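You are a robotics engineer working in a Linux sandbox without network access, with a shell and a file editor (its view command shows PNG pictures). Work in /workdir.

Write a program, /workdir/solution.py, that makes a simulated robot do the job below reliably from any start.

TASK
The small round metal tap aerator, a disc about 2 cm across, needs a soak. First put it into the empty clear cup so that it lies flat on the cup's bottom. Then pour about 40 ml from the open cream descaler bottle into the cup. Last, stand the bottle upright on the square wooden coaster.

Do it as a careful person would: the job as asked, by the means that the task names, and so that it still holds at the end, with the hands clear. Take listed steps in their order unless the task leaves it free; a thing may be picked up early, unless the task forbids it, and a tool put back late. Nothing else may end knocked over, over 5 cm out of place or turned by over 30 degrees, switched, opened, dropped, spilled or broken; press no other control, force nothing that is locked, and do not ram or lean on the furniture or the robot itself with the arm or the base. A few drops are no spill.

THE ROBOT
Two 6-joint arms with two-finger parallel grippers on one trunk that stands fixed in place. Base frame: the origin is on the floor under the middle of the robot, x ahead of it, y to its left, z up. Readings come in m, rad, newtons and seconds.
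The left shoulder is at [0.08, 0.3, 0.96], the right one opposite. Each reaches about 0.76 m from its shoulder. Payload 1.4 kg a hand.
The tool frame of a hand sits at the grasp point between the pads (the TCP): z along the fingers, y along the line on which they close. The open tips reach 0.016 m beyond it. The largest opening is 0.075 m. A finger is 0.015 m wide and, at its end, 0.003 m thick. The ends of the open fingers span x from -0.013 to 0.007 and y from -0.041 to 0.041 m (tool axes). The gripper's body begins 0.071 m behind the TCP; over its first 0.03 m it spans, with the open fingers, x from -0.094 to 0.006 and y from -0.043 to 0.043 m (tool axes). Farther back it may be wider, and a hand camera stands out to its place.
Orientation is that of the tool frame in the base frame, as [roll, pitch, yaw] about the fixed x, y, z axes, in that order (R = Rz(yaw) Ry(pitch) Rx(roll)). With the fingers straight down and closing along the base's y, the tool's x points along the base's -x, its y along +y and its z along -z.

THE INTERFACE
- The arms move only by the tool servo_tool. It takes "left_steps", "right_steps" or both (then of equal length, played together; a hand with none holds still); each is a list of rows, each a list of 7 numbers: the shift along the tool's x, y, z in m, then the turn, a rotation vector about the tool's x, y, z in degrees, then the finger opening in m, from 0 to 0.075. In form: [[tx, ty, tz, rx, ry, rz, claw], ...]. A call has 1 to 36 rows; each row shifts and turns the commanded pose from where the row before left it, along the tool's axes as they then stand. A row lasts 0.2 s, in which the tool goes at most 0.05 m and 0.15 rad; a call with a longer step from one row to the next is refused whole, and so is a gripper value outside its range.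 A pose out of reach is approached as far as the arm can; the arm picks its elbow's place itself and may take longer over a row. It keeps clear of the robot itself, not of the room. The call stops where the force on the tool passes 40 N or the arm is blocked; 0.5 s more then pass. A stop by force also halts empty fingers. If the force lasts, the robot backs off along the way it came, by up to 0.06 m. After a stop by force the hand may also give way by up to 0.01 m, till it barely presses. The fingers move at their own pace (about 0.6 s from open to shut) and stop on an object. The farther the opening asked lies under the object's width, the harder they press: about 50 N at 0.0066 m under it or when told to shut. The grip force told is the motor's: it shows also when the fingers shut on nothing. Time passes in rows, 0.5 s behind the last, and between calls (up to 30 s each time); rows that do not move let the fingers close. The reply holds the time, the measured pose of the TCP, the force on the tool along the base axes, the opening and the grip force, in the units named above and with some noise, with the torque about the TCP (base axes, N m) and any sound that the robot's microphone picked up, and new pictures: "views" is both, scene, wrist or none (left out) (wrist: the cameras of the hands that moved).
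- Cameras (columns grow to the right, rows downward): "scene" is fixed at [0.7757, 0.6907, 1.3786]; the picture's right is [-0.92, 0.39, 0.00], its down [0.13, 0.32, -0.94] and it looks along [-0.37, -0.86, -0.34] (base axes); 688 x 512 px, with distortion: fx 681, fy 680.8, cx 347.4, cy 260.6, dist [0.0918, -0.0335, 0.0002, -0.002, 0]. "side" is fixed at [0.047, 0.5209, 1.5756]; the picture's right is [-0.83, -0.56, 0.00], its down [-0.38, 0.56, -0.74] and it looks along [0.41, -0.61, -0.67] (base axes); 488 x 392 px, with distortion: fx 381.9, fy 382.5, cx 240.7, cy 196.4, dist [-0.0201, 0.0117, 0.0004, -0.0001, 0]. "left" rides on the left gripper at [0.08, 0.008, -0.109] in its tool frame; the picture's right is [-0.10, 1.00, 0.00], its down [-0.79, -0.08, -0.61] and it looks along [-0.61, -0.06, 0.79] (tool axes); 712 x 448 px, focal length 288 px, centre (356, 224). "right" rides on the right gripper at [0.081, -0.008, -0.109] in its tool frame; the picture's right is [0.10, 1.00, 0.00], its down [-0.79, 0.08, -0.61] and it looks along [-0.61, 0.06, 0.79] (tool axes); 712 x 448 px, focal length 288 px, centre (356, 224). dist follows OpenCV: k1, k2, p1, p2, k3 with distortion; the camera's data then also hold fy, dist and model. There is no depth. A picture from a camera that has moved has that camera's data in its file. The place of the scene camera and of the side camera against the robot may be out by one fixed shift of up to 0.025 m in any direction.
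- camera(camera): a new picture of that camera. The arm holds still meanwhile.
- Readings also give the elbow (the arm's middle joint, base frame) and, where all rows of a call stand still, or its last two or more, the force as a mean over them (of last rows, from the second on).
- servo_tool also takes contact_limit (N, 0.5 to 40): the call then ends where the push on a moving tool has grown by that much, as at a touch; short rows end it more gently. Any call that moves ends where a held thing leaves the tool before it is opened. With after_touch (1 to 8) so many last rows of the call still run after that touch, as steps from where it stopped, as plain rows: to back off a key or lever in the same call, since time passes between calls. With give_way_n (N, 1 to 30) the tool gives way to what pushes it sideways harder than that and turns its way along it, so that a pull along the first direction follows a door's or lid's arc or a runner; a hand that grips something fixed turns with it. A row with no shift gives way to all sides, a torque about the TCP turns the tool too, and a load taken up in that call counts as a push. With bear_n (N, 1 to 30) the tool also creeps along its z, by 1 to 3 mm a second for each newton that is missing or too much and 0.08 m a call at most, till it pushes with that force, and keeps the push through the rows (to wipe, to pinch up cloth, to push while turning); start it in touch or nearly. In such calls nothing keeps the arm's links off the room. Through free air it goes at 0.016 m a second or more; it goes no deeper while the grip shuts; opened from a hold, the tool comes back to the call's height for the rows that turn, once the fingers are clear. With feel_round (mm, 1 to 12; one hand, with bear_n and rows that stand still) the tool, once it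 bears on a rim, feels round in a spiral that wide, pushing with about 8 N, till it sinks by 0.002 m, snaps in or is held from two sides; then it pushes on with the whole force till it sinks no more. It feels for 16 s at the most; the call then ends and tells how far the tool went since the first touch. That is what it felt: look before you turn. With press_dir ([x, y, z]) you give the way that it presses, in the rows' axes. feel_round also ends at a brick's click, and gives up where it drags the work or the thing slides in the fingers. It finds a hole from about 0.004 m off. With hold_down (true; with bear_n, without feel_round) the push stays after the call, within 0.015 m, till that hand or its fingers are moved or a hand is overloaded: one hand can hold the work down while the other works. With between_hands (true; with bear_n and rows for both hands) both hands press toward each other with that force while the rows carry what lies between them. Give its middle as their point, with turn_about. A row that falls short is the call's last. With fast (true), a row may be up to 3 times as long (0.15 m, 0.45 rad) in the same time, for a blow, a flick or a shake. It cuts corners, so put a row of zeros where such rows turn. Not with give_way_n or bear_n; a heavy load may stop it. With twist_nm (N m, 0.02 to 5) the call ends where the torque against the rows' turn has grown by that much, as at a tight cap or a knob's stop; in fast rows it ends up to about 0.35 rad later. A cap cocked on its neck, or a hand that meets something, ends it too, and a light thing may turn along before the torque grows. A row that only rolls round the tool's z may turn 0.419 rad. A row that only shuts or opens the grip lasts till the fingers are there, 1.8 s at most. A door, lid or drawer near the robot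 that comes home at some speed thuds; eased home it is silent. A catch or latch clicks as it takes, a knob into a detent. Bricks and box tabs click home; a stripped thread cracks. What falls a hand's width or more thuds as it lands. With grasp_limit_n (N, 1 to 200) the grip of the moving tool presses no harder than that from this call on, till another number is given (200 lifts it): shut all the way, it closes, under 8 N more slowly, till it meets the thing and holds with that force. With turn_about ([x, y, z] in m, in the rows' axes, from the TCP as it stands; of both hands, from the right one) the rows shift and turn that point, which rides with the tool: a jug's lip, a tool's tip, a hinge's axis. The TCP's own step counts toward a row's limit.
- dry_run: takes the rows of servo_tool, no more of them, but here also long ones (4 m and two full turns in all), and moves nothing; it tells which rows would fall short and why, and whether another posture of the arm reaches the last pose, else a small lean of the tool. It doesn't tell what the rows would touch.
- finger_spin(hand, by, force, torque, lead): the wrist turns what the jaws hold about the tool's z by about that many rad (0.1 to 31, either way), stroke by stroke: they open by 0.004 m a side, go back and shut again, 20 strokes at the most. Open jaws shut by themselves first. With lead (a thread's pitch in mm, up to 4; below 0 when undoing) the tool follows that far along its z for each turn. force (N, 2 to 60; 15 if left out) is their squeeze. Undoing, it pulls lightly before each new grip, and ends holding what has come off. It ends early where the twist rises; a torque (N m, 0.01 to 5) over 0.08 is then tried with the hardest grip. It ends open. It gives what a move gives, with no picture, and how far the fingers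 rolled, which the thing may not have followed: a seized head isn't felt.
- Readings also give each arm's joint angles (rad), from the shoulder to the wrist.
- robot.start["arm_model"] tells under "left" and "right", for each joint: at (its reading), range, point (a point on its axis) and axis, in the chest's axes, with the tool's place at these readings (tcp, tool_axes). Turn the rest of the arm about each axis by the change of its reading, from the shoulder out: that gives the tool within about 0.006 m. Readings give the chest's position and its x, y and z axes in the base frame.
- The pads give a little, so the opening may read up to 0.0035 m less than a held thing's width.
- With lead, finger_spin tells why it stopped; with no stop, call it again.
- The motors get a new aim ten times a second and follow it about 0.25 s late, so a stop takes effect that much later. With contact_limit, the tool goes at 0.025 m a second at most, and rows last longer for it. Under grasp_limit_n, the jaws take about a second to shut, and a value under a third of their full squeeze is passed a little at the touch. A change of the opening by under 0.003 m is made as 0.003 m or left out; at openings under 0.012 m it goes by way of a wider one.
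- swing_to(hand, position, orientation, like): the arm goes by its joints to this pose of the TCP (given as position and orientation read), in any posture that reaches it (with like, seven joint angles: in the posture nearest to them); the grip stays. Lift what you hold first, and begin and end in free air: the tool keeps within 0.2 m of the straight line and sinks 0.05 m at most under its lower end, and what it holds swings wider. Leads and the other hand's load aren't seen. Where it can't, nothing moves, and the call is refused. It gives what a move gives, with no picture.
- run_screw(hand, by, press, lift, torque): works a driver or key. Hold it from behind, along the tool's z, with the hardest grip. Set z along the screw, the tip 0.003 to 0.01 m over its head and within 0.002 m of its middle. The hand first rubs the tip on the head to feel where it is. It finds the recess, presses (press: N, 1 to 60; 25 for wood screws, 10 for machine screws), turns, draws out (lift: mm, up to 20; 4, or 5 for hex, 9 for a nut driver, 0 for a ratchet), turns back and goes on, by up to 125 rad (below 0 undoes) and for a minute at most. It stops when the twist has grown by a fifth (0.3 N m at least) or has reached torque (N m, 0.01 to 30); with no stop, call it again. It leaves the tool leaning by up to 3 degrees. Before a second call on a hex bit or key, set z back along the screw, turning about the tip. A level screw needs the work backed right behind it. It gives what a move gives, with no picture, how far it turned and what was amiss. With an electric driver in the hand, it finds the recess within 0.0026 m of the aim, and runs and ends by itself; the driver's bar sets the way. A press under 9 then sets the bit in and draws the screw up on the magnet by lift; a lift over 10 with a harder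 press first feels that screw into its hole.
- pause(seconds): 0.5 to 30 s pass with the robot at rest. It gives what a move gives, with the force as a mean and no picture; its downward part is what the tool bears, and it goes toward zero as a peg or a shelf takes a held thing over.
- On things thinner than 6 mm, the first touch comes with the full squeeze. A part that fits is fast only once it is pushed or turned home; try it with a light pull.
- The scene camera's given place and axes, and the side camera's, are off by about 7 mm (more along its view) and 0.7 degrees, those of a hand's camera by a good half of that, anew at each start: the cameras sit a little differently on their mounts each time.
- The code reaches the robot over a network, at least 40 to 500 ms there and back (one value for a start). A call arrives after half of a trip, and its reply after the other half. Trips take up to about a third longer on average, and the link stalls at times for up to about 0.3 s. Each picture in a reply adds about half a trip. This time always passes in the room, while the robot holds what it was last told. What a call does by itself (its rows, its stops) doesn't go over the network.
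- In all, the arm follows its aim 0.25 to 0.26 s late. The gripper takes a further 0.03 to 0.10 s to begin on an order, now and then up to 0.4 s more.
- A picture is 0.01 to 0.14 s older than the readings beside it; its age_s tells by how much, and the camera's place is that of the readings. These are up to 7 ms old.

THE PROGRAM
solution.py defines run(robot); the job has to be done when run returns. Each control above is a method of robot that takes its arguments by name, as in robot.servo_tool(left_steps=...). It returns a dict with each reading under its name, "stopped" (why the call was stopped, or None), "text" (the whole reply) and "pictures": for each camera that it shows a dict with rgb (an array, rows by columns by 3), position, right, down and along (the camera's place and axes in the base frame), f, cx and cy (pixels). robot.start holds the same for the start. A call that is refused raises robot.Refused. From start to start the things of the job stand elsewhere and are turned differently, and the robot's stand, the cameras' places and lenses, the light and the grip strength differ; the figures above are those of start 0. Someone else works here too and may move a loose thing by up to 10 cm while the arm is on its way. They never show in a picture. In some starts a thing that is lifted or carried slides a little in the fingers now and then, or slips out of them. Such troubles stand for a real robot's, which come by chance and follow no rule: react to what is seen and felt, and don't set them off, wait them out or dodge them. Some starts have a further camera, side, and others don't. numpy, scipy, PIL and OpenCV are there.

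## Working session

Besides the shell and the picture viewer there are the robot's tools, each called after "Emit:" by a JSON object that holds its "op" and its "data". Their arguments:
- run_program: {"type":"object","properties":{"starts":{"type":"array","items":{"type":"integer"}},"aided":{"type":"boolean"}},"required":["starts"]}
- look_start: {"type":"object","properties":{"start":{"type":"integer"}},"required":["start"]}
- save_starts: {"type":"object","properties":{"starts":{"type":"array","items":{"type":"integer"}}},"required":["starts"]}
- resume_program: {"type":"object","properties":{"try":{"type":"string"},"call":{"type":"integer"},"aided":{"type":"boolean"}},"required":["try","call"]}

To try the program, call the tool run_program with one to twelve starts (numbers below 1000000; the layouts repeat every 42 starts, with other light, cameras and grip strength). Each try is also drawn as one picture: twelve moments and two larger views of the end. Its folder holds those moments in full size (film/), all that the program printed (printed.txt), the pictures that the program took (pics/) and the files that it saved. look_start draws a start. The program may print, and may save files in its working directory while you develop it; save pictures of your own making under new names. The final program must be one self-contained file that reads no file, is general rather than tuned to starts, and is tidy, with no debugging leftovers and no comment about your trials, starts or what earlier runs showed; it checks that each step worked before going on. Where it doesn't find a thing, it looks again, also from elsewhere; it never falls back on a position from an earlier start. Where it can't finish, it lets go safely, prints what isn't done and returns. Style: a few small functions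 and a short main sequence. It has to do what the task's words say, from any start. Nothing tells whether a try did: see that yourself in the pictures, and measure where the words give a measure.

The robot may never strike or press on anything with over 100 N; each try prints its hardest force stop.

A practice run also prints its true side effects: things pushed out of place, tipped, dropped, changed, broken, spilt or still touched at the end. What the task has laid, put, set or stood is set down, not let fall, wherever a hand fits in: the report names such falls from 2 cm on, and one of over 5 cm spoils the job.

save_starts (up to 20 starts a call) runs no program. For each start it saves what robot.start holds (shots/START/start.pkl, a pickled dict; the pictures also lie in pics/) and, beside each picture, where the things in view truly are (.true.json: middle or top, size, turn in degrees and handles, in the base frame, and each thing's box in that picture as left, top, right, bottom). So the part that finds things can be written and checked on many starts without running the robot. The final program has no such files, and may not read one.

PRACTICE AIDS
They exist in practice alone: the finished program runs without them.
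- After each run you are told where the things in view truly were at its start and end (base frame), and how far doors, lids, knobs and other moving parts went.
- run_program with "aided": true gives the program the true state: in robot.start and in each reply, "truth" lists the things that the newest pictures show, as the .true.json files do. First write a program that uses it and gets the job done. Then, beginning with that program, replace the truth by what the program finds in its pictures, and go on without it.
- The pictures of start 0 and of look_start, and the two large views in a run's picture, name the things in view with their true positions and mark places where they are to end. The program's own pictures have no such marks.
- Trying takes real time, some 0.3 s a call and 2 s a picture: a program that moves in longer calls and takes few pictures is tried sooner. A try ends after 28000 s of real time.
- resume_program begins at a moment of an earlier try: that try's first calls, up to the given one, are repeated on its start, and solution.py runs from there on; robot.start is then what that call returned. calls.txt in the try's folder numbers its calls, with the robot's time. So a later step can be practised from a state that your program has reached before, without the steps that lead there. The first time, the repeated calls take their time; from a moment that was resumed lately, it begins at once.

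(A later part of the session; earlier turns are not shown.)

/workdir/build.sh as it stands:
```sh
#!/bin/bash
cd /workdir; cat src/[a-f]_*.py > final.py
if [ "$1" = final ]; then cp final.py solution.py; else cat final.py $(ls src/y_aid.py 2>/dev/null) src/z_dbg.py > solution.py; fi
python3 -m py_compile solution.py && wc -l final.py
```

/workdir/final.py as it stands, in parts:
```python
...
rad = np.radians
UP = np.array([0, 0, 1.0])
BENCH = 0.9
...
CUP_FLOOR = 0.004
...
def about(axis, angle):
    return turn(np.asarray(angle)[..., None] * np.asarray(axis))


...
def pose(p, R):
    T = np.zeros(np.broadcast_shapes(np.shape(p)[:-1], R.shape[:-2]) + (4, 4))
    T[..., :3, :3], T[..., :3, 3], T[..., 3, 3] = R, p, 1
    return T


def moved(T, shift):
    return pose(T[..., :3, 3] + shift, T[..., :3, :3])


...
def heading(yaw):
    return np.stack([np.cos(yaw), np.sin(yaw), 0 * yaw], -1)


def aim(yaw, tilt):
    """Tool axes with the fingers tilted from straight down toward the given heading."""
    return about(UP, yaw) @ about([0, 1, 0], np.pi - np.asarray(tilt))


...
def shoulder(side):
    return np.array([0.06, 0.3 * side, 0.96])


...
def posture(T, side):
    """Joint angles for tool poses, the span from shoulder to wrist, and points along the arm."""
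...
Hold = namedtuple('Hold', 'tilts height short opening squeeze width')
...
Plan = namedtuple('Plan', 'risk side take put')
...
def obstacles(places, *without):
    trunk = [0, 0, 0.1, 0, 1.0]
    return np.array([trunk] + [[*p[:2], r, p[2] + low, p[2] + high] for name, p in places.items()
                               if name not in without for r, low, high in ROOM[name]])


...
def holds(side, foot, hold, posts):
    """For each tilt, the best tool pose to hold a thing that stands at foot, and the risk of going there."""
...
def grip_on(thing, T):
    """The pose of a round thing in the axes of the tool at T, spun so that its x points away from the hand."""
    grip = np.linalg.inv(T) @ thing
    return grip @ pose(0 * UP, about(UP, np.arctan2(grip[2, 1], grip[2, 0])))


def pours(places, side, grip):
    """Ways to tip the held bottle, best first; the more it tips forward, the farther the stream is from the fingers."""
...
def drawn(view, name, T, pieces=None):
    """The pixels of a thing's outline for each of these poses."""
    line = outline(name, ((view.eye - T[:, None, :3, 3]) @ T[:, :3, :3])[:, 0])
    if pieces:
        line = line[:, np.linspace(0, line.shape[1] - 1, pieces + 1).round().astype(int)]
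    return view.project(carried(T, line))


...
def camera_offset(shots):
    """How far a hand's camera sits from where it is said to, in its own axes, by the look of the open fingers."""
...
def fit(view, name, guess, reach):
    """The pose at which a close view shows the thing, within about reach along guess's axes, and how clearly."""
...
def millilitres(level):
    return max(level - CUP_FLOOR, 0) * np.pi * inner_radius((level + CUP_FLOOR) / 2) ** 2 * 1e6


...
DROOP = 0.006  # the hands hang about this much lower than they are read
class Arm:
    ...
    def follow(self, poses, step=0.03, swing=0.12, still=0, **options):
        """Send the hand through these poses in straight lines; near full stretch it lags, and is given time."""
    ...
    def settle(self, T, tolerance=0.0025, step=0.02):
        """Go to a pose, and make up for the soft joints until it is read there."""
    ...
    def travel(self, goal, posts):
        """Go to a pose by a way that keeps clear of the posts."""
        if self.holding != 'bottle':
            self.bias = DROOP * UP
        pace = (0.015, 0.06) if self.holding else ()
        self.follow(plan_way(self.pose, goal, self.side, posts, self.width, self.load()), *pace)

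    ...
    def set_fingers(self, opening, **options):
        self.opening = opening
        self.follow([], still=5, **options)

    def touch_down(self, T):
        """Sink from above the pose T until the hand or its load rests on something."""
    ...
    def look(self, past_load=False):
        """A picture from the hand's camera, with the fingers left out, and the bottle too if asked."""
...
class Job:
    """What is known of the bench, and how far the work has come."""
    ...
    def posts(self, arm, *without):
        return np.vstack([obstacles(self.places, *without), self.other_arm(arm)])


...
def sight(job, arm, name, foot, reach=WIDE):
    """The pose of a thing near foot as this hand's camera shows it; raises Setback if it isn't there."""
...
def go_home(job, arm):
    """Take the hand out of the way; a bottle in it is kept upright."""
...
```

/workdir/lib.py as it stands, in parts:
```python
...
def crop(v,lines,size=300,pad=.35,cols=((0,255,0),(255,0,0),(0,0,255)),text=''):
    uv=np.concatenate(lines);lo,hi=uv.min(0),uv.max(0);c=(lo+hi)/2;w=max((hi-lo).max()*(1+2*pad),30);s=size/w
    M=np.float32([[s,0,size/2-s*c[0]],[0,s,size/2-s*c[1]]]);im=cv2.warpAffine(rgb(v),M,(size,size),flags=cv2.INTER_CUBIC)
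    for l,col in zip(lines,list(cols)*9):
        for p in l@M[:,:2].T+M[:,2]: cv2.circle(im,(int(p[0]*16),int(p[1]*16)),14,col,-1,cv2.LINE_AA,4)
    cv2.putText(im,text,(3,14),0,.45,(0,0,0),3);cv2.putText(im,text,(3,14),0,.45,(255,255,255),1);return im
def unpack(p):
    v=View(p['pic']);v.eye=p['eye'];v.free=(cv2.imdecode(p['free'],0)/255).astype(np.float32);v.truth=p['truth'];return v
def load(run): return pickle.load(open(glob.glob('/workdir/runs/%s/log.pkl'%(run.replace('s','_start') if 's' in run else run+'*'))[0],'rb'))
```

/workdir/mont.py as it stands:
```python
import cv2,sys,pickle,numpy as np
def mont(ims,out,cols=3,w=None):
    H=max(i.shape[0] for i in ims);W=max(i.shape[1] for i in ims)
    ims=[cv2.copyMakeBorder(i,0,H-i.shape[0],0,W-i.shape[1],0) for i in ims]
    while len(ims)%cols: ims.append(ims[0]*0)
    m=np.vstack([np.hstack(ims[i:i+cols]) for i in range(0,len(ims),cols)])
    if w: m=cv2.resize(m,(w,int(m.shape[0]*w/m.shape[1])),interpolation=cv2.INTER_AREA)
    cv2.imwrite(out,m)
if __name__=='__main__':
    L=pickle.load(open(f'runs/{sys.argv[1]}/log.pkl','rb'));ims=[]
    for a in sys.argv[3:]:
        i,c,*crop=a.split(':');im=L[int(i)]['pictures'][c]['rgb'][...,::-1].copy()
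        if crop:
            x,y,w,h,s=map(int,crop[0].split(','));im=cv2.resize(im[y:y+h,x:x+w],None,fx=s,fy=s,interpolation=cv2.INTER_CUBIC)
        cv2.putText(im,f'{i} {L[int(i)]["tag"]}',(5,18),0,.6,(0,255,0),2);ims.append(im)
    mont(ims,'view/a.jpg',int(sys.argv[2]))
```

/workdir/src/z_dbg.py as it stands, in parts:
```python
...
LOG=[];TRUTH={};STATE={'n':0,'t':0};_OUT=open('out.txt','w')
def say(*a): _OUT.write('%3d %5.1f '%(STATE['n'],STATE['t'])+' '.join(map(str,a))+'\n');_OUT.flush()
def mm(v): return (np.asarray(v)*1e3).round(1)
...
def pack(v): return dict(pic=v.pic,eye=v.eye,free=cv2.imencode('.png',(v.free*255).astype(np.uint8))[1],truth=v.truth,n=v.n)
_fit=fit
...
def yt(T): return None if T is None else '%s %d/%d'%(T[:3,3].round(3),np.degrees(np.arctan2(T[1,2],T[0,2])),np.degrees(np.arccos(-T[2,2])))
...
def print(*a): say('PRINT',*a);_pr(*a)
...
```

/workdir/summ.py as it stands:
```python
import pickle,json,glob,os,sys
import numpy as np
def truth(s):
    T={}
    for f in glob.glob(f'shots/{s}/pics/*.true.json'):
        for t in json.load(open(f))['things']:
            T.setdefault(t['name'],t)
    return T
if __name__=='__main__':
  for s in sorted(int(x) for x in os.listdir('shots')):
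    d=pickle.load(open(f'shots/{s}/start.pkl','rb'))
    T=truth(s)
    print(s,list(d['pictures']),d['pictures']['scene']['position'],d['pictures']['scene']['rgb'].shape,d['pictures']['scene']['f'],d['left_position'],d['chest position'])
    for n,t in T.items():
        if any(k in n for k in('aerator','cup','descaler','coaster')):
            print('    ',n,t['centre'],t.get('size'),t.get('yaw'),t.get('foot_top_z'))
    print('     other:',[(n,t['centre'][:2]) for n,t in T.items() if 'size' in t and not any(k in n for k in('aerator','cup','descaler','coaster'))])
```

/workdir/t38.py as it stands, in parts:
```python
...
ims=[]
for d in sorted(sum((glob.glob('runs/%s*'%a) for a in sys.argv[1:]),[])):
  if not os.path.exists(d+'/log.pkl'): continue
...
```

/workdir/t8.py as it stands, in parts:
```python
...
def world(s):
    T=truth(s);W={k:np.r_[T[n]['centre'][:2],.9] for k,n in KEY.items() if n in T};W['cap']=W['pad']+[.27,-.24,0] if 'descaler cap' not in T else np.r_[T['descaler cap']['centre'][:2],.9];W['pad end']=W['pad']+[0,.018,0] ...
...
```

```bash
cd /workdir; for s in 12 2 9; do echo == $s; sed -n 1,60p runs/019_start$s/out.txt | cut -c1-190 | grep -n -A9 "take .*aerator" | tail -10; done; sed -n 34,42p runs/019_start12/calls.txt | cut -c1-200; sed -n 1,12p runs/019_start9/printed.txt
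```

```text
== 12
14: 31  65.2 take (19 calls) aerator grip [ 6.7  0.  13.1]
15- 32  71.3 travel (1 calls) left to [ 0.495 -0.028  1.   ] -36/54 err [ 2.   3.9 -0.2]
16- 33  71.3 fit#4 cup 2.01 moved [-6.8 13.8  7.1] lean [-2.   2.7] vs truth [-6.8 -1.2 13.1] tilt 0
17- 35  73.4 settle (2 calls) left err [-1.4  0.7 -0.1] bias [ 2.7 -1.   1.8]
18- 36  73.4 fit#5 cup 2.20 moved [ 2.   2.2 -1.1] lean [-1.9  2.9] vs truth [-4.8  1.1 12. ] tilt 0
19- 38  75.8 settle (2 calls) left err [ 0.1 -0.6  0.4] bias [ 1.4  0.2 -5.1]
20- 39  77.6 MOVED aerator [0.52, -0.033, 0.962] [0.519, -0.041, 0.914] 90
21- 39  77.6 set_fingers (1 calls) left 0.028 -> 0.0281
22- 41  80.0 fit#6 aerator 1.01 moved [ 5.1 -9.8  2.6] lean [-3.1  2.4] vs truth [ 7.3 -3.7 17.6] tilt 90
23- 41  80.0 PRINT Starting over from here: the aerator is not seen to lie flat in the cup
== 2
15: 34  74.0 take (22 calls) aerator grip [ 4.8  0.  13.8]
16- 35  80.0 travel (1 calls) right to [ 0.425 -0.078  0.999] 31/40 err [0.7 0.  2.5]
17- 36  80.0 fit#4 cup 1.53 moved [-14.2  -7.5 -10. ] lean [ 5.  -2.3] vs truth [-11.2  -5.5  -4. ] tilt 0
18- 38  83.2 settle (2 calls) right err [0.3 0.6 1. ] bias [-0.1  0.1 -2.9]
19- 39  83.2 fit#5 cup 1.37 moved [ 0.2 -1.3 -0.7] lean [ 3.6 -2.5] vs truth [-11.1  -6.8  -4.7] tilt 0
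20- 40  85.6 settle (1 calls) right err [-0.1  0.8  0.8] bias [-0.1  0.1 -2.9]
21- 41  87.7 MOVED aerator [0.45, -0.058, 0.957] [0.458, -0.054, 0.914] 90
22- 41  87.7 set_fingers (1 calls) right 0.028 -> 0.0281
23- 43  90.4 fit#6 aerator 0.87 moved [-1.   3.8  0.8] lean [-2.6 -0.2] vs truth [-15.  -12.    0.1] tilt 90
24- 43  90.4 PRINT Starting over from here: the aerator is not seen to lie flat in the cup
== 9
14: 36  59.3 take (24 calls) aerator grip [ 6.5  0.  14.1]
15- 37  62.6 travel (1 calls) left to [0.66  0.026 1.002] -24/65 err [-1.4  0.3  9.3]
16- 38  62.6 fit#4 cup 1.74 moved [ 16.9   0.4 -13.6] lean [ 1.1 -2. ] vs truth [ 0.9  7.4 -7.6] tilt 0
17- 41  68.3 settle (3 calls) left err [-0.1  0.7 -0.8] bias [ 1.5  1.7 -9.2]
18- 42  68.3 fit#5 cup 2.21 moved [3.4 2.2 1.7] lean [-1.5 -1.2] vs truth [ 4.3  9.6 -6. ] tilt 0
19- 43  70.7 settle (1 calls) left err [-0.1  0.2  0.2] bias [ 1.5  1.7 -9.2]
20- 44  72.5 MOVED aerator [0.701, 0.006, 0.962] [0.705, 0.009, 0.91] 180
21- 44  72.5 set_fingers (1 calls) left 0.029 -> 0.0289
22- 46  75.6 fit#6 aerator 2.81 moved [-6.6  4.7 -2.7] lean [ 0.1 -1.6] vs truth [ 4.8  8.3 -8.6] tilt 180
23- 47  79.7 travel (1 calls) left to [0.331 0.244 1.158] -23/33 err [ 3.7 -0.6  1.4]
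34 72.6 s servo_tool
35 73.4 s servo_tool
36 73.5 s camera
37 75.0 s servo_tool
38 75.8 s servo_tool
39 77.6 s servo_tool
40 80.0 s servo_tool
41 80.1 s camera
42 82.0 s servo_tool
Starting over from here: the right hand was held up: stopped in row 5 (right hand): the held thing left the tool; the commanded pose is now the measured one
Starting over from here: something slipped out of the right hand
```

```bash
cd /workdir; cat runs/019_start9/out.txt | cut -c1-200 | grep -v "^.\{10\}settle\|camera_offset" | sed -n 1,200p | head -120
```

```text
 12  14.2 survey#0 {'pad': (-5.0, -11.0), 'pad end': (0.575, 0.263), 'cap': (0.83, -0.025), 'aerator': (-8.0, 4.0), 'coaster': (-10.0, 3.0), 'sprayer': (-30.0, 18.0), 'cup': (-16.0, 7.0), 'bottle': (-
 12  14.2 prepare (0 calls) risk 0.77 side 1 take [0.553 0.112 0.919] -20/50 put [0.685 0.014 0.966] -24/65
 13  34.7 set_fingers (1 calls) left 0.045 -> 0.0451
 14  37.8 travel (1 calls) left to [0.503 0.132 0.964] -20/50 err [ 1.   0.1 12.5]
 15  37.8 fit#1 aerator 3.20 moved [  1.8   0.3 -12.3] lean [ 1.6 -0.9] vs truth [-6.2  4.3 -6.3] tilt 0
 18  40.0 fit#2 aerator 3.04 moved [3.4 1.7 0.1] lean [ 1.1 -1. ] vs truth [-2.8  6.  -6.2] tilt 0
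 31  53.0 touch_down (13 calls) left err [ 3.  -0.4 -5.6] bias [ -0.2   1.6 -16.9]
 32  53.0 fit#3 aerator 3.14 moved [ 4.5  0.6 -0.9] lean [-0.6 -0.5] vs truth [ 1.7  6.6 -7.1] tilt 0
 33  56.4 set_fingers (1 calls) left 0.000 -> 0.0209
 36  59.3 take (24 calls) aerator grip [ 6.5  0.  14.1]
 37  62.6 travel (1 calls) left to [0.66  0.026 1.002] -24/65 err [-1.4  0.3  9.3]
 38  62.6 fit#4 cup 1.74 moved [ 16.9   0.4 -13.6] lean [ 1.1 -2. ] vs truth [ 0.9  7.4 -7.6] tilt 0
 42  68.3 fit#5 cup 2.21 moved [3.4 2.2 1.7] lean [-1.5 -1.2] vs truth [ 4.3  9.6 -6. ] tilt 0
 44  72.5 MOVED aerator [0.701, 0.006, 0.962] [0.705, 0.009, 0.91] 180
 44  72.5 set_fingers (1 calls) left 0.029 -> 0.0289
 46  75.6 fit#6 aerator 2.81 moved [-6.6  4.7 -2.7] lean [ 0.1 -1.6] vs truth [ 4.8  8.3 -8.6] tilt 180
 47  79.7 travel (1 calls) left to [0.331 0.244 1.158] -23/33 err [ 3.7 -0.6  1.4]
 48  81.5 set_fingers (1 calls) left 0.075 -> 0.0746
 48  81.5 plan_relay (0 calls) ('bottle', array([ 0.66, -0.06,  0.9 ]), np.float64(0.04955140814738271), -1)
 49  84.7 set_fingers (1 calls) right 0.065 -> 0.0649
 50  89.6 travel (1 calls) right to [ 0.646 -0.163  1.01 ] 13/48 err [ 0.3 -0.1 11.6]
 51  89.6 fit#7 bottle 2.17 moved [ 11.2 -16.3   1. ] lean [-1.  -0.5] vs truth [3.2 2.7 7. ] tilt 0
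 55  94.7 fit#8 bottle 2.32 moved [ 4.7 -2.6  2.1] lean [-5.2 -2.3] vs truth [7.9 0.1 9.2] tilt 0
 57 100.2 set_fingers (1 calls) right 0.000 -> 0.0364
 59 103.9 TEXT stopped in row 5 (right hand): the held thing left the tool; the commanded pose is now the measured one
 59 103.9 PRINT Starting over from here: the right hand was held up: stopped in row 5 (right hand): the held thing left the tool; the commanded pose is now the measured one
 60 107.4 PRINT Starting over from here: something slipped out of the right hand
 61 108.7 travel (1 calls) left to [0.331 0.244 1.158] -23/33 err [3.4 0.1 2.7]
 62 110.3 set_fingers (1 calls) left 0.075 -> 0.0746
 63 117.1 travel (1 calls) right to [ 0.331 -0.244  1.158] 23/33 err [3.2 0.3 2.8]
 64 119.1 set_fingers (1 calls) right 0.075 -> 0.0750
 74 125.6 survey#9 {'pad': (-5.0, -11.0), 'pad end': (0.575, 0.263), 'cap': (-20.0, 5.0), 'coaster': (-10.0, 8.0), 'sprayer': (-30.0, 18.0), 'bottle': (-12.0, 21.0), 'cup': (-26.0, 7.0)}
 74 125.6 prepare (0 calls) risk 0.66 side -1 take [ 0.733 -0.136  0.967] 21/70 put [ 0.538 -0.121  0.979] 20/70
 75 143.7 set_fingers (1 calls) right 0.075 -> 0.0750
 76 148.8 travel (1 calls) right to [ 0.644 -0.168  1.01 ] 21/48 err [ 0.2 -1.5 11. ]
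 77 148.8 fit#10 bottle 2.12 moved [ 12.4 -19.2   0.7] lean [ 0.7 -0.2] vs truth [0.4 1.8 6.7] tilt 0
 81 153.6 fit#11 bottle 2.28 moved [-2.1 -3.8  0.7] lean [-1.4 -0.4] vs truth [-1.7 -2.   7.4] tilt 0
 83 158.4 set_fingers (1 calls) right 0.000 -> 0.0566
 87 165.7 take (13 calls) bottle grip [63.2  0.  24.2]
 88 165.7 fit#12 bottle 1.53 moved [0.4 0.1 0.3] lean [3.1 0.6] vs truth [-4.5 -3.  11.8] tilt 5
 88 165.7 check_grip (1 calls) grip [62.7 -0.1 24.4] [  0.1 -20.5]
 88 165.7 plan_watched_pour (0 calls) 0.67 yaw 33 swing 70 watch 0.33 [0.598 0.209 1.025] -24/48
 89 172.9 travel (1 calls) right to [ 0.701 -0.082  1.013] 33/69 err [-0.2 -3.1  2. ]
 92 177.2 fit#13 bottle 1.73 moved [-0.7 -0.1 -0.3] lean [-3.9 27.8] vs truth [  3.5 -31.7  24.4] tilt 29
 92 177.2 check_grip (1 calls) grip [63.1  0.3 24. ] [ -0.2 -20.3]
 93 177.2 fit#14 cup 1.71 moved [ 21.9 -14.    5.3] lean [-2.3 -1.8] vs truth [-4.1 -7.  11.3] tilt 0
100 194.6 set_fingers (1 calls) left 0.000 -> 0.0000
101 197.6 travel (1 calls) left to [0.598 0.209 1.025] -24/48 err [-4.1  2.4  8.9]
103 200.2 fit#15 cup 1.65 moved [ -7.5   7.6 -13.4] lean [1.6 2.9] vs truth [-11.6   0.5  -7.4] tilt 0
105 202.4 level#16 4.0 mm 0.0 ml 59 [0.709, -0.088, 0.985]
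107 204.3 level#17 4.0 mm 0.0 ml 62 [0.709, -0.088, 0.995]
109 206.2 level#18 4.0 mm 0.0 ml 65 [0.711, -0.088, 0.99]
111 208.0 level#19 4.0 mm 0.0 ml 68 [0.711, -0.089, 0.998]
113 209.7 level#20 4.0 mm 0.0 ml 70 [0.712, -0.087, 0.989]
115 211.4 level#21 4.0 mm 0.0 ml 71 [0.713, -0.087, 0.99]
117 213.1 level#22 4.0 mm 0.0 ml 73 [0.713, -0.088, 0.985]
119 214.7 level#23 4.0 mm 0.0 ml 74 [0.713, -0.088, 1.0]
121 216.4 level#24 4.0 mm 0.0 ml 76 [0.714, -0.088, 0.997]
123 218.1 level#25 4.0 mm 0.0 ml 77 [0.714, -0.088, 0.999]
125 219.8 level#26 8.5 mm 8.2 ml 79 [0.714, -0.087, 1.008]
127 221.4 level#27 11.5 mm 13.7 ml 80 [0.716, -0.087, 0.996]
129 223.1 level#28 15.5 mm 21.4 ml 80 [0.716, -0.087, 0.997]
131 224.8 level#29 16.0 mm 22.3 ml 80 [0.715, -0.086, 1.001]
133 226.5 level#30 18.5 mm 27.2 ml 81 [0.716, -0.086, 1.005]
135 228.1 level#31 19.5 mm 29.2 ml 81 [0.716, -0.086, 1.006]
137 229.8 level#32 20.0 mm 30.2 ml 82 [0.715, -0.086, 1.007]
139 231.5 level#33 22.5 mm 35.2 ml 83 [0.717, -0.086, 0.996]
141 233.2 level#34 23.5 mm 37.2 ml 83 [0.717, -0.086, 0.996]
143 236.0 level#35 24.0 mm 38.2 ml 72 [0.71, -0.081, 1.0]
145 241.6 travel (1 calls) left to [0.331 0.244 1.158] -23/33 err [0.7 0.5 3. ]
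146 243.7 set_fingers (1 calls) left 0.075 -> 0.0748
149 258.2 travel (2 calls) right to [0.467 0.005 1.022] 0/42 err [33.8  8.  20.9]
150 258.2 fit#36 coaster 3.23 moved [14.1 -3.6 -6.5] lean [ 0.1 -1.3] vs truth [ 4.1  4.4 -0.5] tilt 0
151 267.6 travel (1 calls) right to [ 0.554 -0.124  1.02 ] 19/69 err [35.4 12.6 16.8]
152 267.6 fit#37 bottle 1.66 moved [ 0.2 -0.2  0.6] lean [2.  0.6] vs truth [-2.8 -4.   9.4] tilt 3
152 267.6 check_grip (1 calls) grip [62.5  0.  23.8] [ -0.2 -20.4]
161 276.9 touch_down (9 calls) right err [2.9 0.7 2.9] bias [ 4.8  0.7 10.4]
162 278.7 set_fingers (1 calls) right 0.075 -> 0.0745
164 280.2 fit#38 bottle 2.18 moved [ 1.   2.4 -0.7] lean [-1.3 -1.1] vs truth [2.1 0.9 8.2] tilt 0
165 283.5 travel (1 calls) right to [ 0.331 -0.244  1.158] 23/33 err [ 0.  -0.7  4.6]
166 285.1 set_fingers (1 calls) right 0.075 -> 0.0745
```

```bash
cd /workdir; cat t18.py; cat runs/019_start9/out.txt | sed -n '/fit#14/,/level#16/p' | cut -c1-200; python3 - <<'E'
from lib import *
L=load('019s9')
for i in (5,14,15,26,35): print(i,L[i]['view']['truth']['cup']['centre'],L[i]['view']['truth']['bottle'])
E
```

```text
from lib import *
ims=[]
for run in sys.argv[1:]:
    L=load(run);lv=[i for i,e in enumerate(L) if e['kind']=='level'];e=L[lv[0]-1];v0=unpack(e['view']);T=fit(v0,'cup',e['T'],.02)[0]
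    d=drawn(v0,'cup',T[None])[0];box=[np.array([d.min(0),d.max(0)])];sel=[lv[0]]+lv[-11:][::2]+lv[-2:-1]
    top=[];bot=[]
    for i in sorted(sel):
        v=unpack(L[i]['view']);top.append(crop(v,box,size=210,pad=.08,text='%d %.1f'%(i,L[i]['level']*1e3)))
        D=cv2.GaussianBlur(v.light-v0.light,(0,0),.8);D=np.dstack([D.mean(2)*2,(D[...,1]-D[...,0])*8,(D[...,2]-D[...,1])*8])
        v.light=np.log(np.clip(128+128*D,0,255)+20);bot.append(crop(v,box,size=210,pad=.08))
    ims+=top+bot
mont(ims,'view/a.jpg',8)
 93 177.2 fit#14 cup 1.71 moved [ 21.9 -14.    5.3] lean [-2.3 -1.8] vs truth [-4.1 -7.  11.3] tilt 0
 99 188.6 settle (5 calls) right err [-8.3 -2.5 -4.9] bias [20.7  4.3 27.8]
100 194.6 set_fingers (1 calls) left 0.000 -> 0.0000
101 197.6 travel (1 calls) left to [0.598 0.209 1.025] -24/48 err [-4.1  2.4  8.9]
103 200.2 fit#15 cup 1.65 moved [ -7.5   7.6 -13.4] lean [1.6 2.9] vs truth [-11.6   0.5  -7.4] tilt 0
105 202.4 level#16 4.0 mm 0.0 ml 59 [0.709, -0.088, 0.985]
5 [0.711, 0.003, 0.93] {'name': 'descaler bottle', 'centre': [0.773, -0.154, 0.965], 'size': [0.06, 0.058, 0.13], 'yaw': -12.0, 'tilt': 0, 'foot_top_z': [0.9, 1.03]}
14 [0.711, 0.003, 0.93] {'name': 'descaler bottle', 'centre': [0.701, -0.083, 0.992], 'size': [0.06, 0.058, 0.13], 'yaw': -1.0, 'tilt': 29, 'foot_top_z': [0.919, 1.064]}
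15 [0.711, 0.003, 0.93] {'name': 'descaler bottle', 'centre': [0.707, -0.084, 0.98], 'size': [0.06, 0.058, 0.13], 'yaw': 5.0, 'tilt': 55, 'foot_top_z': [0.915, 1.045]}
26 [0.711, 0.003, 0.93] {'name': 'descaler bottle', 'centre': [0.714, -0.087, 1.008], 'size': [0.06, 0.058, 0.13], 'yaw': 11.0, 'tilt': 79, 'foot_top_z': [0.961, 1.054]}
35 [0.711, 0.003, 0.93] {'name': 'descaler bottle', 'centre': [0.71, -0.081, 1.0], 'size': [0.06, 0.058, 0.13], 'yaw': 9.0, 'tilt': 72, 'foot_top_z': [0.947, 1.053]}
```

```bash
cd /workdir; python3 - <<'E'
from lib import *
L=load('019s9');ims=[]
e=L[15];v0=unpack(e['view']);d=drawn(v0,'cup',e['T'][None])[0];box=[np.array([d.min(0)-[0,0],d.max(0)+[0,40]])]
for i in (16,25,26,27,28,30,33,35):
    v=unpack(L[i]['view']);im=crop(v,box,size=380,pad=.25,text='%d'%i);ims.append(im[::-1,::-1].copy())
mont(ims,'view/a.jpg',4)
E
ls runs/019_start9 runs/019_start9/film
```

```text
runs/019_start9:
calls.txt
film
film.png
log.pkl
out.txt
pics
printed.txt
solution.py

runs/019_start9/film:
00_0s.png
01_15s.png
02_45s.png
03_63s.png
04_81s.png
05_100s.png
06_124s.png
07_152s.png
08_182s.png
09_218s.png
10_257s.png
11_285s.png
```

View /workdir/view/a.jpg

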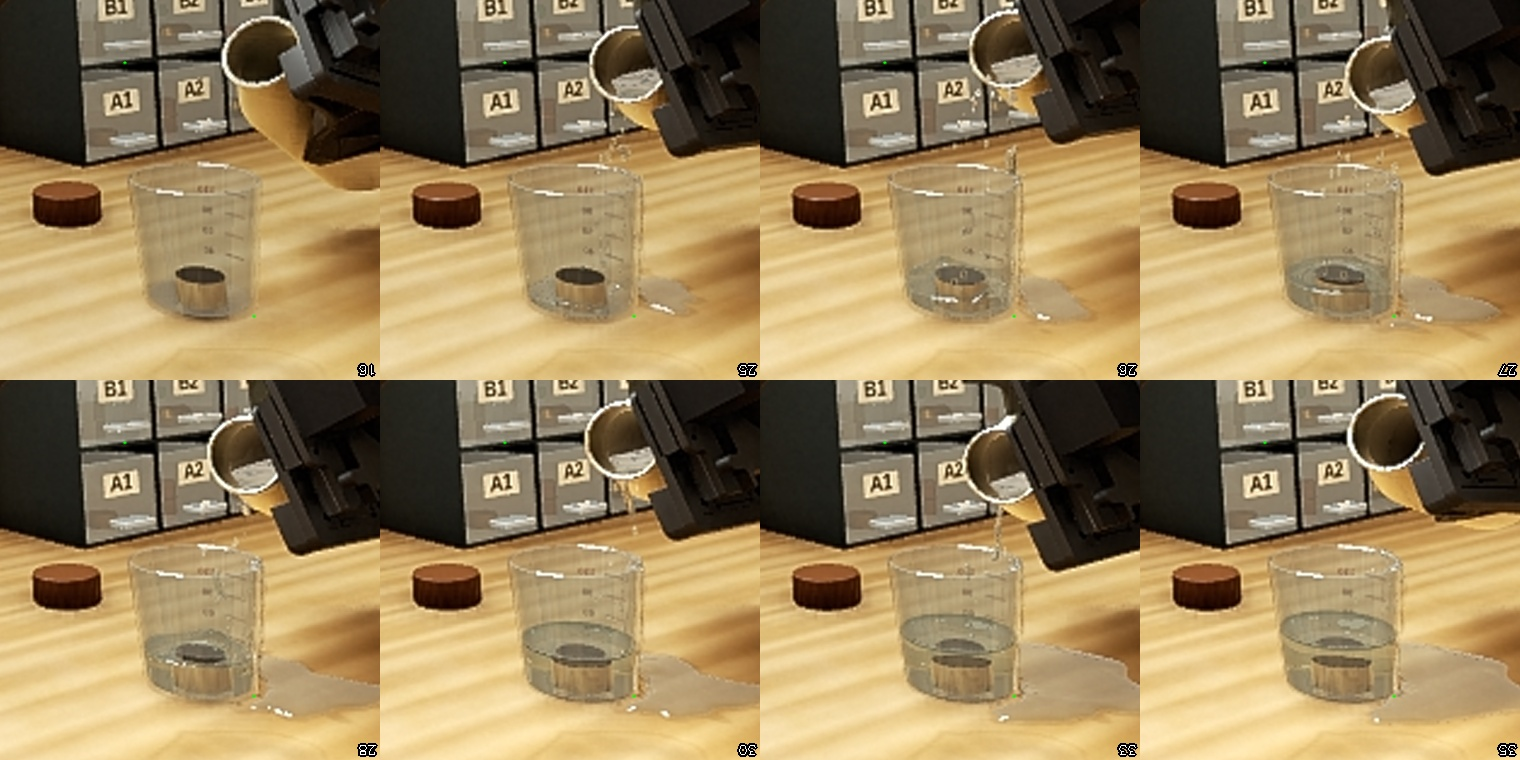

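```bash
cd /workdir; cat > t39.py <<'E'
from lib import *
for d in sorted(sum((glob.glob('runs/%s*'%a) for a in sys.argv[1:]),[])):
  if not os.path.exists(d+'/log.pkl'): continue
  L=pickle.load(open(d+'/log.pkl','rb'));lv=[e for e in L if e['kind']=='level']
  if not lv: continue
  o=[l for l in open(d+'/out.txt') if 'plan_watched' in l][-1].split();yaw,sw=int(o[o.index('yaw')+1]),int(o[o.index('swing')+1]);way=heading(rad(yaw+sw));out=[]
  for e in lv[::max(len(lv)//6,1)]+lv[-2:-1]:
    t=e['view']['truth'];b=t['bottle'];a=rad(b['tilt']);lip=np.array(b['centre'])+.065*(np.sin(a)*way+np.cos(a)*UP)+.017*(np.cos(a)*way-np.sin(a)*UP)-t['cup']['centre']
    out.append('%d:(%d,%d,%d)'%(b['tilt'],lip@way*1e3,lip@np.cross(UP,way)*1e3,lip[2]*1e3+30))
  print(d[5:],'cup',t['cup']['centre'][:2],yaw,sw,' '.join(out),'%.0f ml'%millilitres(lv[-1]['level']))
E
python3 t39.py 01; python3 - <<'E'
from lib import *
L=load('019s9');W=dict(L[9]['places']);W.pop('bottle');W['cup']=np.array([.707,-.004,.9])
g=grip_on(pose(0*UP,np.eye(3)),pose(.067*UP,aim(0.,rad(70))))
for p in pours(W,-1,g)[:14]:
    j,s,_=posture(p.poses,-1);print('%.2f'%p.risk,np.degrees([p.yaw,p.swing]).round(),s.round(3),j[1].round(2))
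E
```

```text
0.95 [ 17. -70.] [0.509 0.509 0.508] [0.37 1.13 0.57 0.34 0.5  1.19]
0.95 [32. 70.] [0.509 0.509 0.508] [ 0.49  1.13  0.57  0.34 -0.5  -1.19]
1.12 [ 10. -70.] [0.508 0.504 0.499] [0.4  1.08 0.68 0.25 0.36 1.27]
1.12 [40. 70.] [0.508 0.504 0.499] [ 0.46  1.08  0.68  0.25 -0.36 -1.27]
1.28 [25. 70.] [0.513 0.518 0.521] [ 0.52  1.3   0.24  0.56 -0.64 -1.1 ]
1.28 [ 25. -70.] [0.513 0.518 0.521] [0.34 1.3  0.24 0.56 0.64 1.1 ]
1.48 [47. 60.] [0.53  0.529 0.528] [ 0.46  1.25  0.24  0.7  -0.34 -1.25]
1.48 [  2. -60.] [0.53  0.529 0.528] [0.4  1.25 0.24 0.7  0.34 1.25]
1.72 [40. 60.] [0.53  0.535 0.539] [ 0.48  1.25  0.24  0.74 -0.47 -1.15]
1.72 [ 10. -60.] [0.53  0.535 0.539] [0.38 1.25 0.24 0.74 0.47 1.15]
1.73 [17. 70.] [0.521 0.531 0.537] [ 0.54  1.29  0.24  0.63 -0.77 -0.99]
1.73 [ 32. -70.] [0.521 0.531 0.537] [0.32 1.29 0.24 0.63 0.77 0.99]
1.74 [47. 70.] [0.51  0.501 0.493] [ 0.43  1.07  0.72  0.21 -0.21 -1.34]
1.74 [  2. -70.] [0.51  0.501 0.493] [0.43 1.07 0.72 0.21 0.21 1.34]Traceback (most recent call last):
  File "/workdir/t39.py", line 4, in <module>
    L=pickle.load(open(d+'/log.pkl','rb'));lv=[e for e in L if e['kind']=='level']
                                                               ~^^^^^^^^
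KeyError: 'kind'
```

```bash
cd /workdir; sed -i "s/if e\['kind'\]=='level'/if e.get('kind')=='level'/" t39.py; python3 t39.py 01; python3 - <<'E'
from t8 import *
D=[]
for s in range(32):
    W=world(s);D.append([min(np.hypot(*(W[k]-shoulder(h))[:2]) for h in(1,-1)) for k in('cup','aerator')])
D=np.array(D);print([(int(i),*map(float,D[i].round(2))) for i in D[:,0].argsort()])
E
grep -n "let_go\|set_fingers.*0.02[89]" runs/019_start11/out.txt runs/014_start5/out.txt | head; cat > src/y_aid.py <<'E'

def run(robot):
    job=Job(robot);arm=min(job.arms.values(),key=lambda a:a.width);arm.opening=0
    def rel(): return np.subtract(TRUTH['aerator']['centre'],TRUTH['cup']['centre'])+[0,0,.03]
    robot.camera(camera=arm.name);way=heading(np.arctan2(arm.pose[1,2],arm.pose[0,2]));c0=np.array(TRUTH['cup']['centre'])
    def show(tag): r=rel();say(tag,'fwd %d side %d z %d'%(r@way*1e3,r@np.cross(UP,way)*1e3,r[2]*1e3),'tilt',TRUTH['aerator']['tilt'],'cup',mm(TRUTH['cup']['centre']-c0),TRUTH['cup']['tilt'],'read',mm(arm.pose[:3,3]),'w %.4f'%arm.width)
    show('start');arm.bias=np.zeros(3);T=arm.pose;zs=[]
    for k in range(22):
        r=rel();T=moved(T,.6*(.005*way-r)*[1,1,0]*(r[2]>.045)-.003*UP*(k>2));arm.follow([T],still=1);show('down');zs.append(rel()[2])
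        if np.linalg.norm(TRUTH['cup']['centre']-c0)>.004 or len(zs)>10 and zs[-4]-zs[-1]<.0015: break
    arm.set_fingers(arm.width+.004);show('let go')
    arm.follow([moved(T,.05*UP-.015*way)],.01);show('end')
    for l in open('out.txt'):
        if ' down ' in l or 'let go' in l or ' end ' in l or ' start ' in l: pass
E
./build.sh
```

```text
012_start1 cup [0.531, -0.146] 71 59 52:(-42,2,107) 61:(-42,4,102) 65:(-42,4,102) 71:(-41,2,102) 76:(-42,4,101) 80:(-40,2,105) 86:(-40,3,107) 89:(-39,2,111) 40 ml
013_start1 cup [0.534, -0.143] 71 50 56:(-7,0,114) 65:(-5,0,103) 70:(-4,-1,100) 75:(-4,0,98) 80:(-3,0,96) 85:(-3,-1,97) 87:(-3,-1,97) 87:(-3,-1,97) 42 ml
013_start13 cup [0.486, -0.11] 31 -50 54:(-5,3,101) 62:(-3,1,93) 66:(-3,1,89) 71:(-2,0,85) 76:(-3,0,82) 79:(-2,1,81) 81:(-3,1,79) 82:(-3,1,79) 45 ml
013_start3 cup [0.526, 0.121] -44 59 59:(-1,-12,112) 67:(-3,-13,108) 71:(-2,-13,105) 75:(-2,-14,104) 79:(-3,-13,103) 82:(-4,-14,105) 84:(-4,-15,104) 59:(0,-10,107) 85:(-3,-14,107) 61 ml
014_start4 cup [0.464, 0.113] 45 -59 53:(-22,-3,108) 63:(-22,-4,103) 69:(-21,-4,100) 74:(-23,-5,97) 79:(-23,-5,99) 82:(-22,-4,99) 83:(-21,-4,102) 84:(-21,-5,100) 40 ml
014_start5 cup [0.491, 0.092] 79 59 53:(-2,-11,104) 63:(-1,-13,98) 68:(-1,-14,94) 73:(-2,-14,92) 79:(-2,-15,91) 81:(-1,-14,90) 83:(-2,-15,90) 83:(-2,-15,90) 50 ml
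019_start0 cup [0.608, 0.038] 31 70 62:(-10,-2,101) 72:(-10,-2,99) 77:(-10,-2,94) 82:(-11,-2,91) 83:(-10,-3,93) 85:(-10,-3,93) 86:(-11,-4,93) 44 ml
019_start10 cup [0.601, -0.025] 56 59 61:(-9,-4,108) 71:(-12,-6,97) 75:(-13,-7,93) 80:(-14,-7,92) 83:(-13,-7,94) 85:(-14,-8,92) 86:(-13,-7,93) 86:(-13,-7,93) 38 ml
019_start11 cup [0.452, -0.021] -84 -59 56:(-22,-5,103) 66:(-21,-1,99) 72:(-21,0,97) 78:(-21,0,95) 83:(-20,0,95) 84:(-21,0,96) 86:(-21,0,95) 86:(-21,0,95) 48 ml
019_start7 cup [0.508, -0.061] 5 -50 60:(-10,-4,99) 71:(-11,-3,93) 76:(-13,-2,92) 82:(-13,-2,88) 84:(-12,-2,88) 86:(-11,-3,87) 87:(-12,-3,89) 88:(-11,-3,89) 48 ml
019_start9 cup [0.711, 0.003] 33 70 59:(-23,22,103) 68:(-23,20,106) 73:(-21,18,87) 77:(-22,17,97) 80:(-21,15,91) 81:(-20,15,99) 83:(-21,14,87) 83:(-21,14,87) 38 ml
[(4, 0.45, 0.61), (2, 0.46, 0.5), (13, 0.47, 0.47), (5, 0.48, 0.54), (11, 0.48, 0.47), (14, 0.49, 0.57), (1, 0.49, 0.64), (3, 0.5, 0.59), (7, 0.51, 0.54), (23, 0.52, 0.6), (26, 0.52, 0.58), (17, 0.53, 0.66), (12, 0.54, 0.65), (24, 0.54, 0.69), (27, 0.55, 0.53), (22, 0.58, 0.53), (18, 0.59, 0.46), (25, 0.59, 0.65), (20, 0.6, 0.62), (29, 0.61, 0.4), (0, 0.61, 0.46), (10, 0.61, 0.54), (30, 0.63, 0.47), (15, 0.63, 0.49), (6, 0.63, 0.38), (28, 0.64, 0.58), (31, 0.66, 0.66), (8, 0.66, 0.43), (19, 0.67, 0.6), (16, 0.69, 0.57), (21, 0.71, 0.64), (9, 0.72, 0.54)]
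runs/019_start11/out.txt:22: 41  61.6 set_fingers (1 calls) left 0.028 -> 0.0280
runs/014_start5/out.txt:20: 41  54.4 set_fingers (1 calls) left 0.029 -> 0.0286
1029 final.py
```

Emit:
{"op": "resume_program", "data": {"try": "019_start12", "call": 38, "aided": true}}

```text
start 12: the program ran to its end; ended at 90 s after 14 calls; force stops 0; side effects: dose cup is still touched; picture: runs/023_start12/film.png
truly, at the start (base frame, m): tap aerator middle [0.687, 0.137, 0.906], turned -90.0 degrees; dosing cup middle [0.525, -0.035, 0.93], turned 12.0 degrees; descaler bottle middle [0.694, -0.066, 0.965], turned -49.0 degrees; split wooden coaster middle [0.522, -0.171, 0.906], turned -54.0 degrees; touch-up paint tray middle [0.53, 0.41, 0.91], turned -90.0 degrees; paint pad middle [0.53, 0.184, 0.927], turned -90.0 degrees; right tool drawer middle [0.636, -0.28, 0.761], slid to 0.0 (shut 0.0, open 0.336); left tool drawer middle [0.636, 0.38, 0.761], slid to 0.0 (shut 0.0, open 0.336); pressure sprayer middle [0.63, -0.437, 1.006], turned -90.0 degrees; trimmer battery middle [0.58, 0.55, 0.932], turned -90.0 degrees; glue gun switch middle [0.722, 0.312, 0.935], turned to -0.0 degrees (shut 0.0, open 40.0); glue gun middle [0.769, 0.3, 0.915], turned -90.0 degrees; sprayer vent key middle [0.676, -0.436, 1.056], slid to -0.0 (shut 0.0, open 0.003); sprayer pump handle middle [0.63, -0.436, 1.141], slid to -0.0 (shut 0.0, open 0.09); glue gun trigger middle [0.772, 0.317, 0.915], slid to -0.0 (shut 0.0, open 0.014); sprayer thumb trigger middle [0.63, -0.498, 1.105], slid to -0.0 (shut 0.0, open 0.003)
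truly, at the end (base frame, m): tap aerator middle [0.515, -0.024, 0.914], turned -141.0 degrees; dosing cup middle [0.517, -0.029, 0.936], turned 14.0 degrees; descaler bottle middle [0.694, -0.066, 0.965], turned -49.0 degrees; split wooden coaster middle [0.522, -0.171, 0.906], turned -54.0 degrees; paint pad middle [0.53, 0.184, 0.927], turned -90.0 degrees; descaler cap middle [0.8, -0.08, 0.91], turned 0.0 degrees; sprayer pump handle middle [0.63, -0.436, 1.141], slid to -0.0 (shut 0.0, open 0.09); right tool drawer middle [0.636, -0.28, 0.761], slid to 0.0 (shut 0.0, open 0.336); lantern middle [0.87, 0.1, 0.966], turned 0.0 degrees; glue gun switch middle [0.722, 0.312, 0.935], turned to -0.0 degrees (shut 0.0, open 40.0); pressure sprayer middle [0.63, -0.437, 1.006], turned -90.0 degrees; sprayer thumb trigger middle [0.63, -0.498, 1.105], slid to -0.0 (shut 0.0, open 0.003); lantern switch middle [0.887, 0.052, 0.928], turned to 0.0 degrees (shut 0.0, open 40.0); glue gun middle [0.769, 0.3, 0.915], turned -90.0 degrees; rechargeable battery middle [0.9, -0.02, 0.925], turned 0.0 degrees; rechargeable battery middle [0.9, 0.02, 0.925], turned 0.0 degrees
truly, parts that move: right tool drawer slides from 0 (shut) to 336 (open) mm: 0 at the start, 0 to 0 on the way, 0 at the end; left tool drawer slides from 0 (shut) to 336 (open) mm: 0 at the start, 0 to 0 on the way, 0 at the end; glue gun switch turns from 0 (shut) to 40 (open) degrees: -0 at the start, -0 to -0 on the way, -0 at the end; sprayer vent key slides from 0 (shut) to 3 (open) mm: -0 at the start, -0 to -0 on the way, -0 at the end; sprayer pump handle slides from 0 (shut) to 90 (open) mm: -0 at the start, -0 to -0 on the way, -0 at the end; glue gun trigger slides from 0 (shut) to 14 (open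) mm: -0 at the start, -0 to -0 on the way, -0 at the end; sprayer thumb trigger slides from 0 (shut) to 3 (open) mm: -0 at the start, -0 to -0 on the way, -0 at the end; lantern battery bay spring contact slides from 0 (shut) to 4 (open) mm: -0 at the start, -0 to -0 on the way, -0 at the end
```

```bash
cd /workdir; cat runs/023*/out.txt | cut -c1-150
```

```text
  1  75.8 start fwd -5 side -1 z 61 tilt 1 cup [0. 0. 0.] 0 read [512.6 -27.4 977.2] w 0.0200
  2  77.0 MOVED aerator [0.52, -0.033, 0.962] [0.524, -0.035, 0.957] 1
  2  77.0 down fwd 0 side 0 z 56 tilt 1 cup [0. 0. 0.] 0 read [516.1 -29.8 972.4] w 0.0200
  3  77.9 MOVED aerator [0.524, -0.035, 0.957] [0.528, -0.037, 0.958] 1
  3  77.9 down fwd 3 side 0 z 57 tilt 1 cup [0. 0. 0.] 0 read [519.6 -32.2 974.3] w 0.0200
  4  78.9 down fwd 5 side 0 z 58 tilt 1 cup [0. 0. 0.] 0 read [521.6 -33.5 974.6] w 0.0200
  5  79.9 down fwd 6 side 0 z 58 tilt 1 cup [0. 0. 0.] 0 read [521.8 -33.2 974.5] w 0.0200
  6  80.9 down fwd 4 side 0 z 56 tilt 1 cup [0. 0. 0.] 0 read [521.5 -32.9 972.4] w 0.0200
  7  81.9 MOVED aerator [0.529, -0.038, 0.957] [0.529, -0.037, 0.953] 1
  7  81.9 down fwd 4 side 0 z 52 tilt 1 cup [0. 0. 0.] 0 read [521.4 -31.8 969. ] w 0.0200
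  8  82.9 down fwd 5 side 1 z 52 tilt 1 cup [0. 0. 0.] 0 read [521.8 -32.1 968.8] w 0.0200
  9  83.9 down fwd 6 side 1 z 49 tilt 2 cup [0. 0. 0.] 0 read [522.3 -32.9 965.4] w 0.0200
 10  84.9 down fwd 7 side 1 z 48 tilt 2 cup [0. 0. 0.] 0 read [523.5 -34.  964.7] w 0.0200
 11  85.9 down fwd 10 side 1 z 48 tilt 3 cup [0. 0. 0.] 0 read [524.7 -35.5 963.9] w 0.0200
 12  86.8 down fwd 10 side 0 z 48 tilt 4 cup [0. 1. 0.] 1 read [523.9 -35.6 963.9] w 0.0200
 13  88.6 MOVED aerator [0.534, -0.04, 0.949] [0.533, -0.039, 0.91] 0
 13  88.6 TEXT left hand out of reach, approached as far as the arm can: row 1 (row 1: the arm can't take that pose from this posture; short by 0.0 m 
 13  88.6 set_fingers (1 calls) left 0.024 -> 0.0239
 13  88.6 let go fwd 8 side 1 z 9 tilt 0 cup [0. 0. 0.] 0 read [525.9 -36.5 966.6] w 0.0239
 14  90.2 MOVED aerator [0.533, -0.039, 0.91] [0.515, -0.024, 0.914] 16
 14  90.2 MOVED cup [0.525, -0.035, 0.93] [0.517, -0.029, 0.936] 16
 14  90.2 end fwd -4 side 2 z 7 tilt 16 cup [-8.  6.  6.] 16 read [493.7 -14.8 976.2] w 0.0239
```

```bash
cd /workdir; cat > src/y_aid.py <<'E'

POKE=Hold(np.arange(20,41,2.5),0.042,0.002,0,0,0)
TIP=np.array([0.004,0,0.016])
def on_edge(view,cup):
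    middle=(cup@[0,0,CUP_FLOOR+.0107,1])[:3];toward=np.arctan2(*(view.eye-middle)[1::-1])
    G=[pose(middle-.006*heading(y),cup[:3,:3]@about(UP,y)@about([0,1,0],np.pi/2)) for y in toward+rad(np.arange(-75,76,30))]
    F=[_fit(view,'aerator',g,(.005,.018,.018)) for g in G]
    T,c=max(F,key=lambda f:f[1]-(np.linalg.norm((f[0]@[0,0,.006,1])[:2]-middle[:2])>.019))
    LOG.append(dict(kind='fit',view=pack(view),name='aerator',guess=T,T=T,c=c,arms={}))
    say('edge#%d %.2f'%(len(LOG)-1,c),mm((T@[0,0,.006,1]-cup[:,3])[:3]),T[:3,2].round(2),'true',rel(),TRUTH['aerator']);return T,c
def rel(): return mm(np.subtract(TRUTH['aerator']['centre'],TRUTH['cup']['centre'])+[0,0,.03])
def run(robot):
    job=Job(robot);job.soaking=True
    for arm in job.arms.values(): arm.opening=arm.width
    robot.camera(camera='scene');job.places={k:np.r_[t['centre'][:2],BENCH] for k,t in TRUTH.items() if k!='aerator'}
    for arm in job.arms.values(): go_home(job,arm)
    for arm in job.arms.values(): arm.camera_offset=camera_offset([(arm.look(),arm.pose)])[0]
    plans=[]
    for side in(1,-1):
        T,r=holds(side,job.places['cup'],POKE,obstacles(job.places,'cup'));i=(r+.02*POKE.tilts).argmin();plans.append(Plan(r[i]+.02*POKE.tilts[i],side,None,T[i]))
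    plan=min(plans,key=lambda p:p.risk);arm=job.arms[plan.side];say('plan',plan.risk,plan.side,yt(plan.put));R=plan.put[:3,:3]
    arm.set_fingers(0)
    def tip(p): return pose(p-R@TIP,R)
    arm.travel(tip(job.places['cup']+.085*UP),job.posts(arm));cup=sight(job,arm,'cup',job.places['cup']+DROOP*UP)
    for k in range(5):
        arm.settle(tip(cup[:3,3]+.06*cup[:3,2]))
        view=arm.look();cup,_=fit(view,'cup',cup,.015);flat=fit(view,'aerator',moved(cup,CUP_FLOOR*UP),(.02,.02,.005))[1]
        if abs(TRUTH['aerator']['tilt']-90)>60: say('FLAT',flat);break
        E,c=on_edge(view,cup);mid=(E@[0,0,.006,1])[:3];a=E[:3,2]*np.sign(E[:3,2]@(cup[:3,3]-mid));top=mid+.0107*cup[:3,2]+.002*a
        arm.settle(tip(top+.018*cup[:3,2]),step=.006);say('above',rel(),TRUTH['cup']['centre'],TRUTH['cup']['tilt'])
        arm.touch_down(tip(top));say('down',rel(),TRUTH['aerator']['tilt'],TRUTH['cup']['centre'],TRUTH['cup']['tilt'])
        P=arm.pose
        for d in(.007,.014):
            arm.follow([moved(P,d*a)],.003);say('drag',rel(),TRUTH['aerator']['tilt'],TRUTH['cup']['centre'],TRUTH['cup']['tilt'],mm((arm.pose-P)[:3,3]))
        arm.bias=DROOP*UP;arm.follow([tip(cup[:3,3]+.06*cup[:3,2])],.006);say('up',rel(),TRUTH['aerator']['tilt'],TRUTH['cup']['centre'],TRUTH['cup']['tilt'])
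    arm.follow([tip(cup[:3,3]+.1*UP)])
E
./build.sh
```

```text
1029 final.py
```

Emit:
{"op": "resume_program", "data": {"try": "019_start2", "call": 42, "aided": true}}

```text
start 2: the program ran to its end; ended at 121 s after 17 calls; force stops 0; side effects: none; picture: runs/024_start2/film.png
truly, at the start (base frame, m): tap aerator middle [0.484, 0.037, 0.906], turned 58.0 degrees; dosing cup middle [0.452, -0.062, 0.93], turned 83.0 degrees; descaler bottle middle [0.651, -0.279, 0.965], turned -108.0 degrees; split wooden coaster middle [0.481, -0.269, 0.906], turned -68.0 degrees; touch-up paint tray middle [0.48, 0.41, 0.91], turned -90.0 degrees; paint pad middle [0.48, 0.111, 0.927], turned -90.0 degrees; right tool drawer middle [0.586, -0.28, 0.761], slid to 0.0 (shut 0.0, open 0.336); left tool drawer middle [0.586, 0.38, 0.761], slid to 0.0 (shut 0.0, open 0.336); trimmer battery middle [0.53, 0.55, 0.932], turned -90.0 degrees; pressure sprayer middle [0.58, -0.51, 1.006], turned -90.0 degrees; glue gun middle [0.719, 0.3, 0.915], turned -90.0 degrees; sprayer vent key middle [0.626, -0.509, 1.056], slid to -0.0 (shut 0.0, open 0.003); sprayer pump handle middle [0.58, -0.509, 1.141], slid to -0.0 (shut 0.0, open 0.09); sprayer thumb trigger middle [0.58, -0.571, 1.105], slid to -0.0 (shut 0.0, open 0.003)
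truly, at the end (base frame, m): tap aerator middle [0.455, -0.053, 0.914], turned -44.0 degrees; dosing cup middle [0.448, -0.061, 0.93], turned 86.0 degrees; descaler bottle middle [0.651, -0.279, 0.965], turned -108.0 degrees; split wooden coaster middle [0.481, -0.269, 0.906], turned -68.0 degrees; paint pad middle [0.48, 0.111, 0.927], turned -90.0 degrees; descaler cap middle [0.75, -0.08, 0.91], turned 0.0 degrees; right tool drawer middle [0.586, -0.28, 0.761], slid to 0.0 (shut 0.0, open 0.336); touch-up paint tray middle [0.48, 0.41, 0.91], turned -90.0 degrees; lantern middle [0.82, 0.1, 0.966], turned 0.0 degrees; lantern switch middle [0.837, 0.052, 0.928], turned to 0.0 degrees (shut 0.0, open 40.0); rechargeable battery middle [0.85, -0.02, 0.925], turned 0.0 degrees; rechargeable battery middle [0.85, 0.02, 0.925], turned 0.0 degrees; glue gun switch middle [0.672, 0.312, 0.935], turned to -0.0 degrees (shut 0.0, open 40.0); trimmer battery middle [0.53, 0.55, 0.932], turned -90.0 degrees; glue gun middle [0.719, 0.3, 0.915], turned -90.0 degrees
truly, parts that move: right tool drawer slides from 0 (shut) to 336 (open) mm: 0 at the start, 0 to 0 on the way, 0 at the end; left tool drawer slides from 0 (shut) to 336 (open) mm: 0 at the start, 0 to 0 on the way, 0 at the end; sprayer vent key slides from 0 (shut) to 3 (open) mm: -0 at the start, -0 to -0 on the way, -0 at the end; sprayer pump handle slides from 0 (shut) to 90 (open) mm: -0 at the start, -0 to -0 on the way, -0 at the end; sprayer thumb trigger slides from 0 (shut) to 3 (open) mm: -0 at the start, -0 to -0 on the way, -0 at the end; glue gun switch turns from 0 (shut) to 40 (open) degrees: -0 at the start, -0 to -0 on the way, -0 at the end; lantern switch turns from 0 (shut) to 40 (open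) degrees: 0 at the start, 0 to 0 on the way, 0 at the end
TypeError: <lambda>() got an unexpected keyword argument 'step'
```

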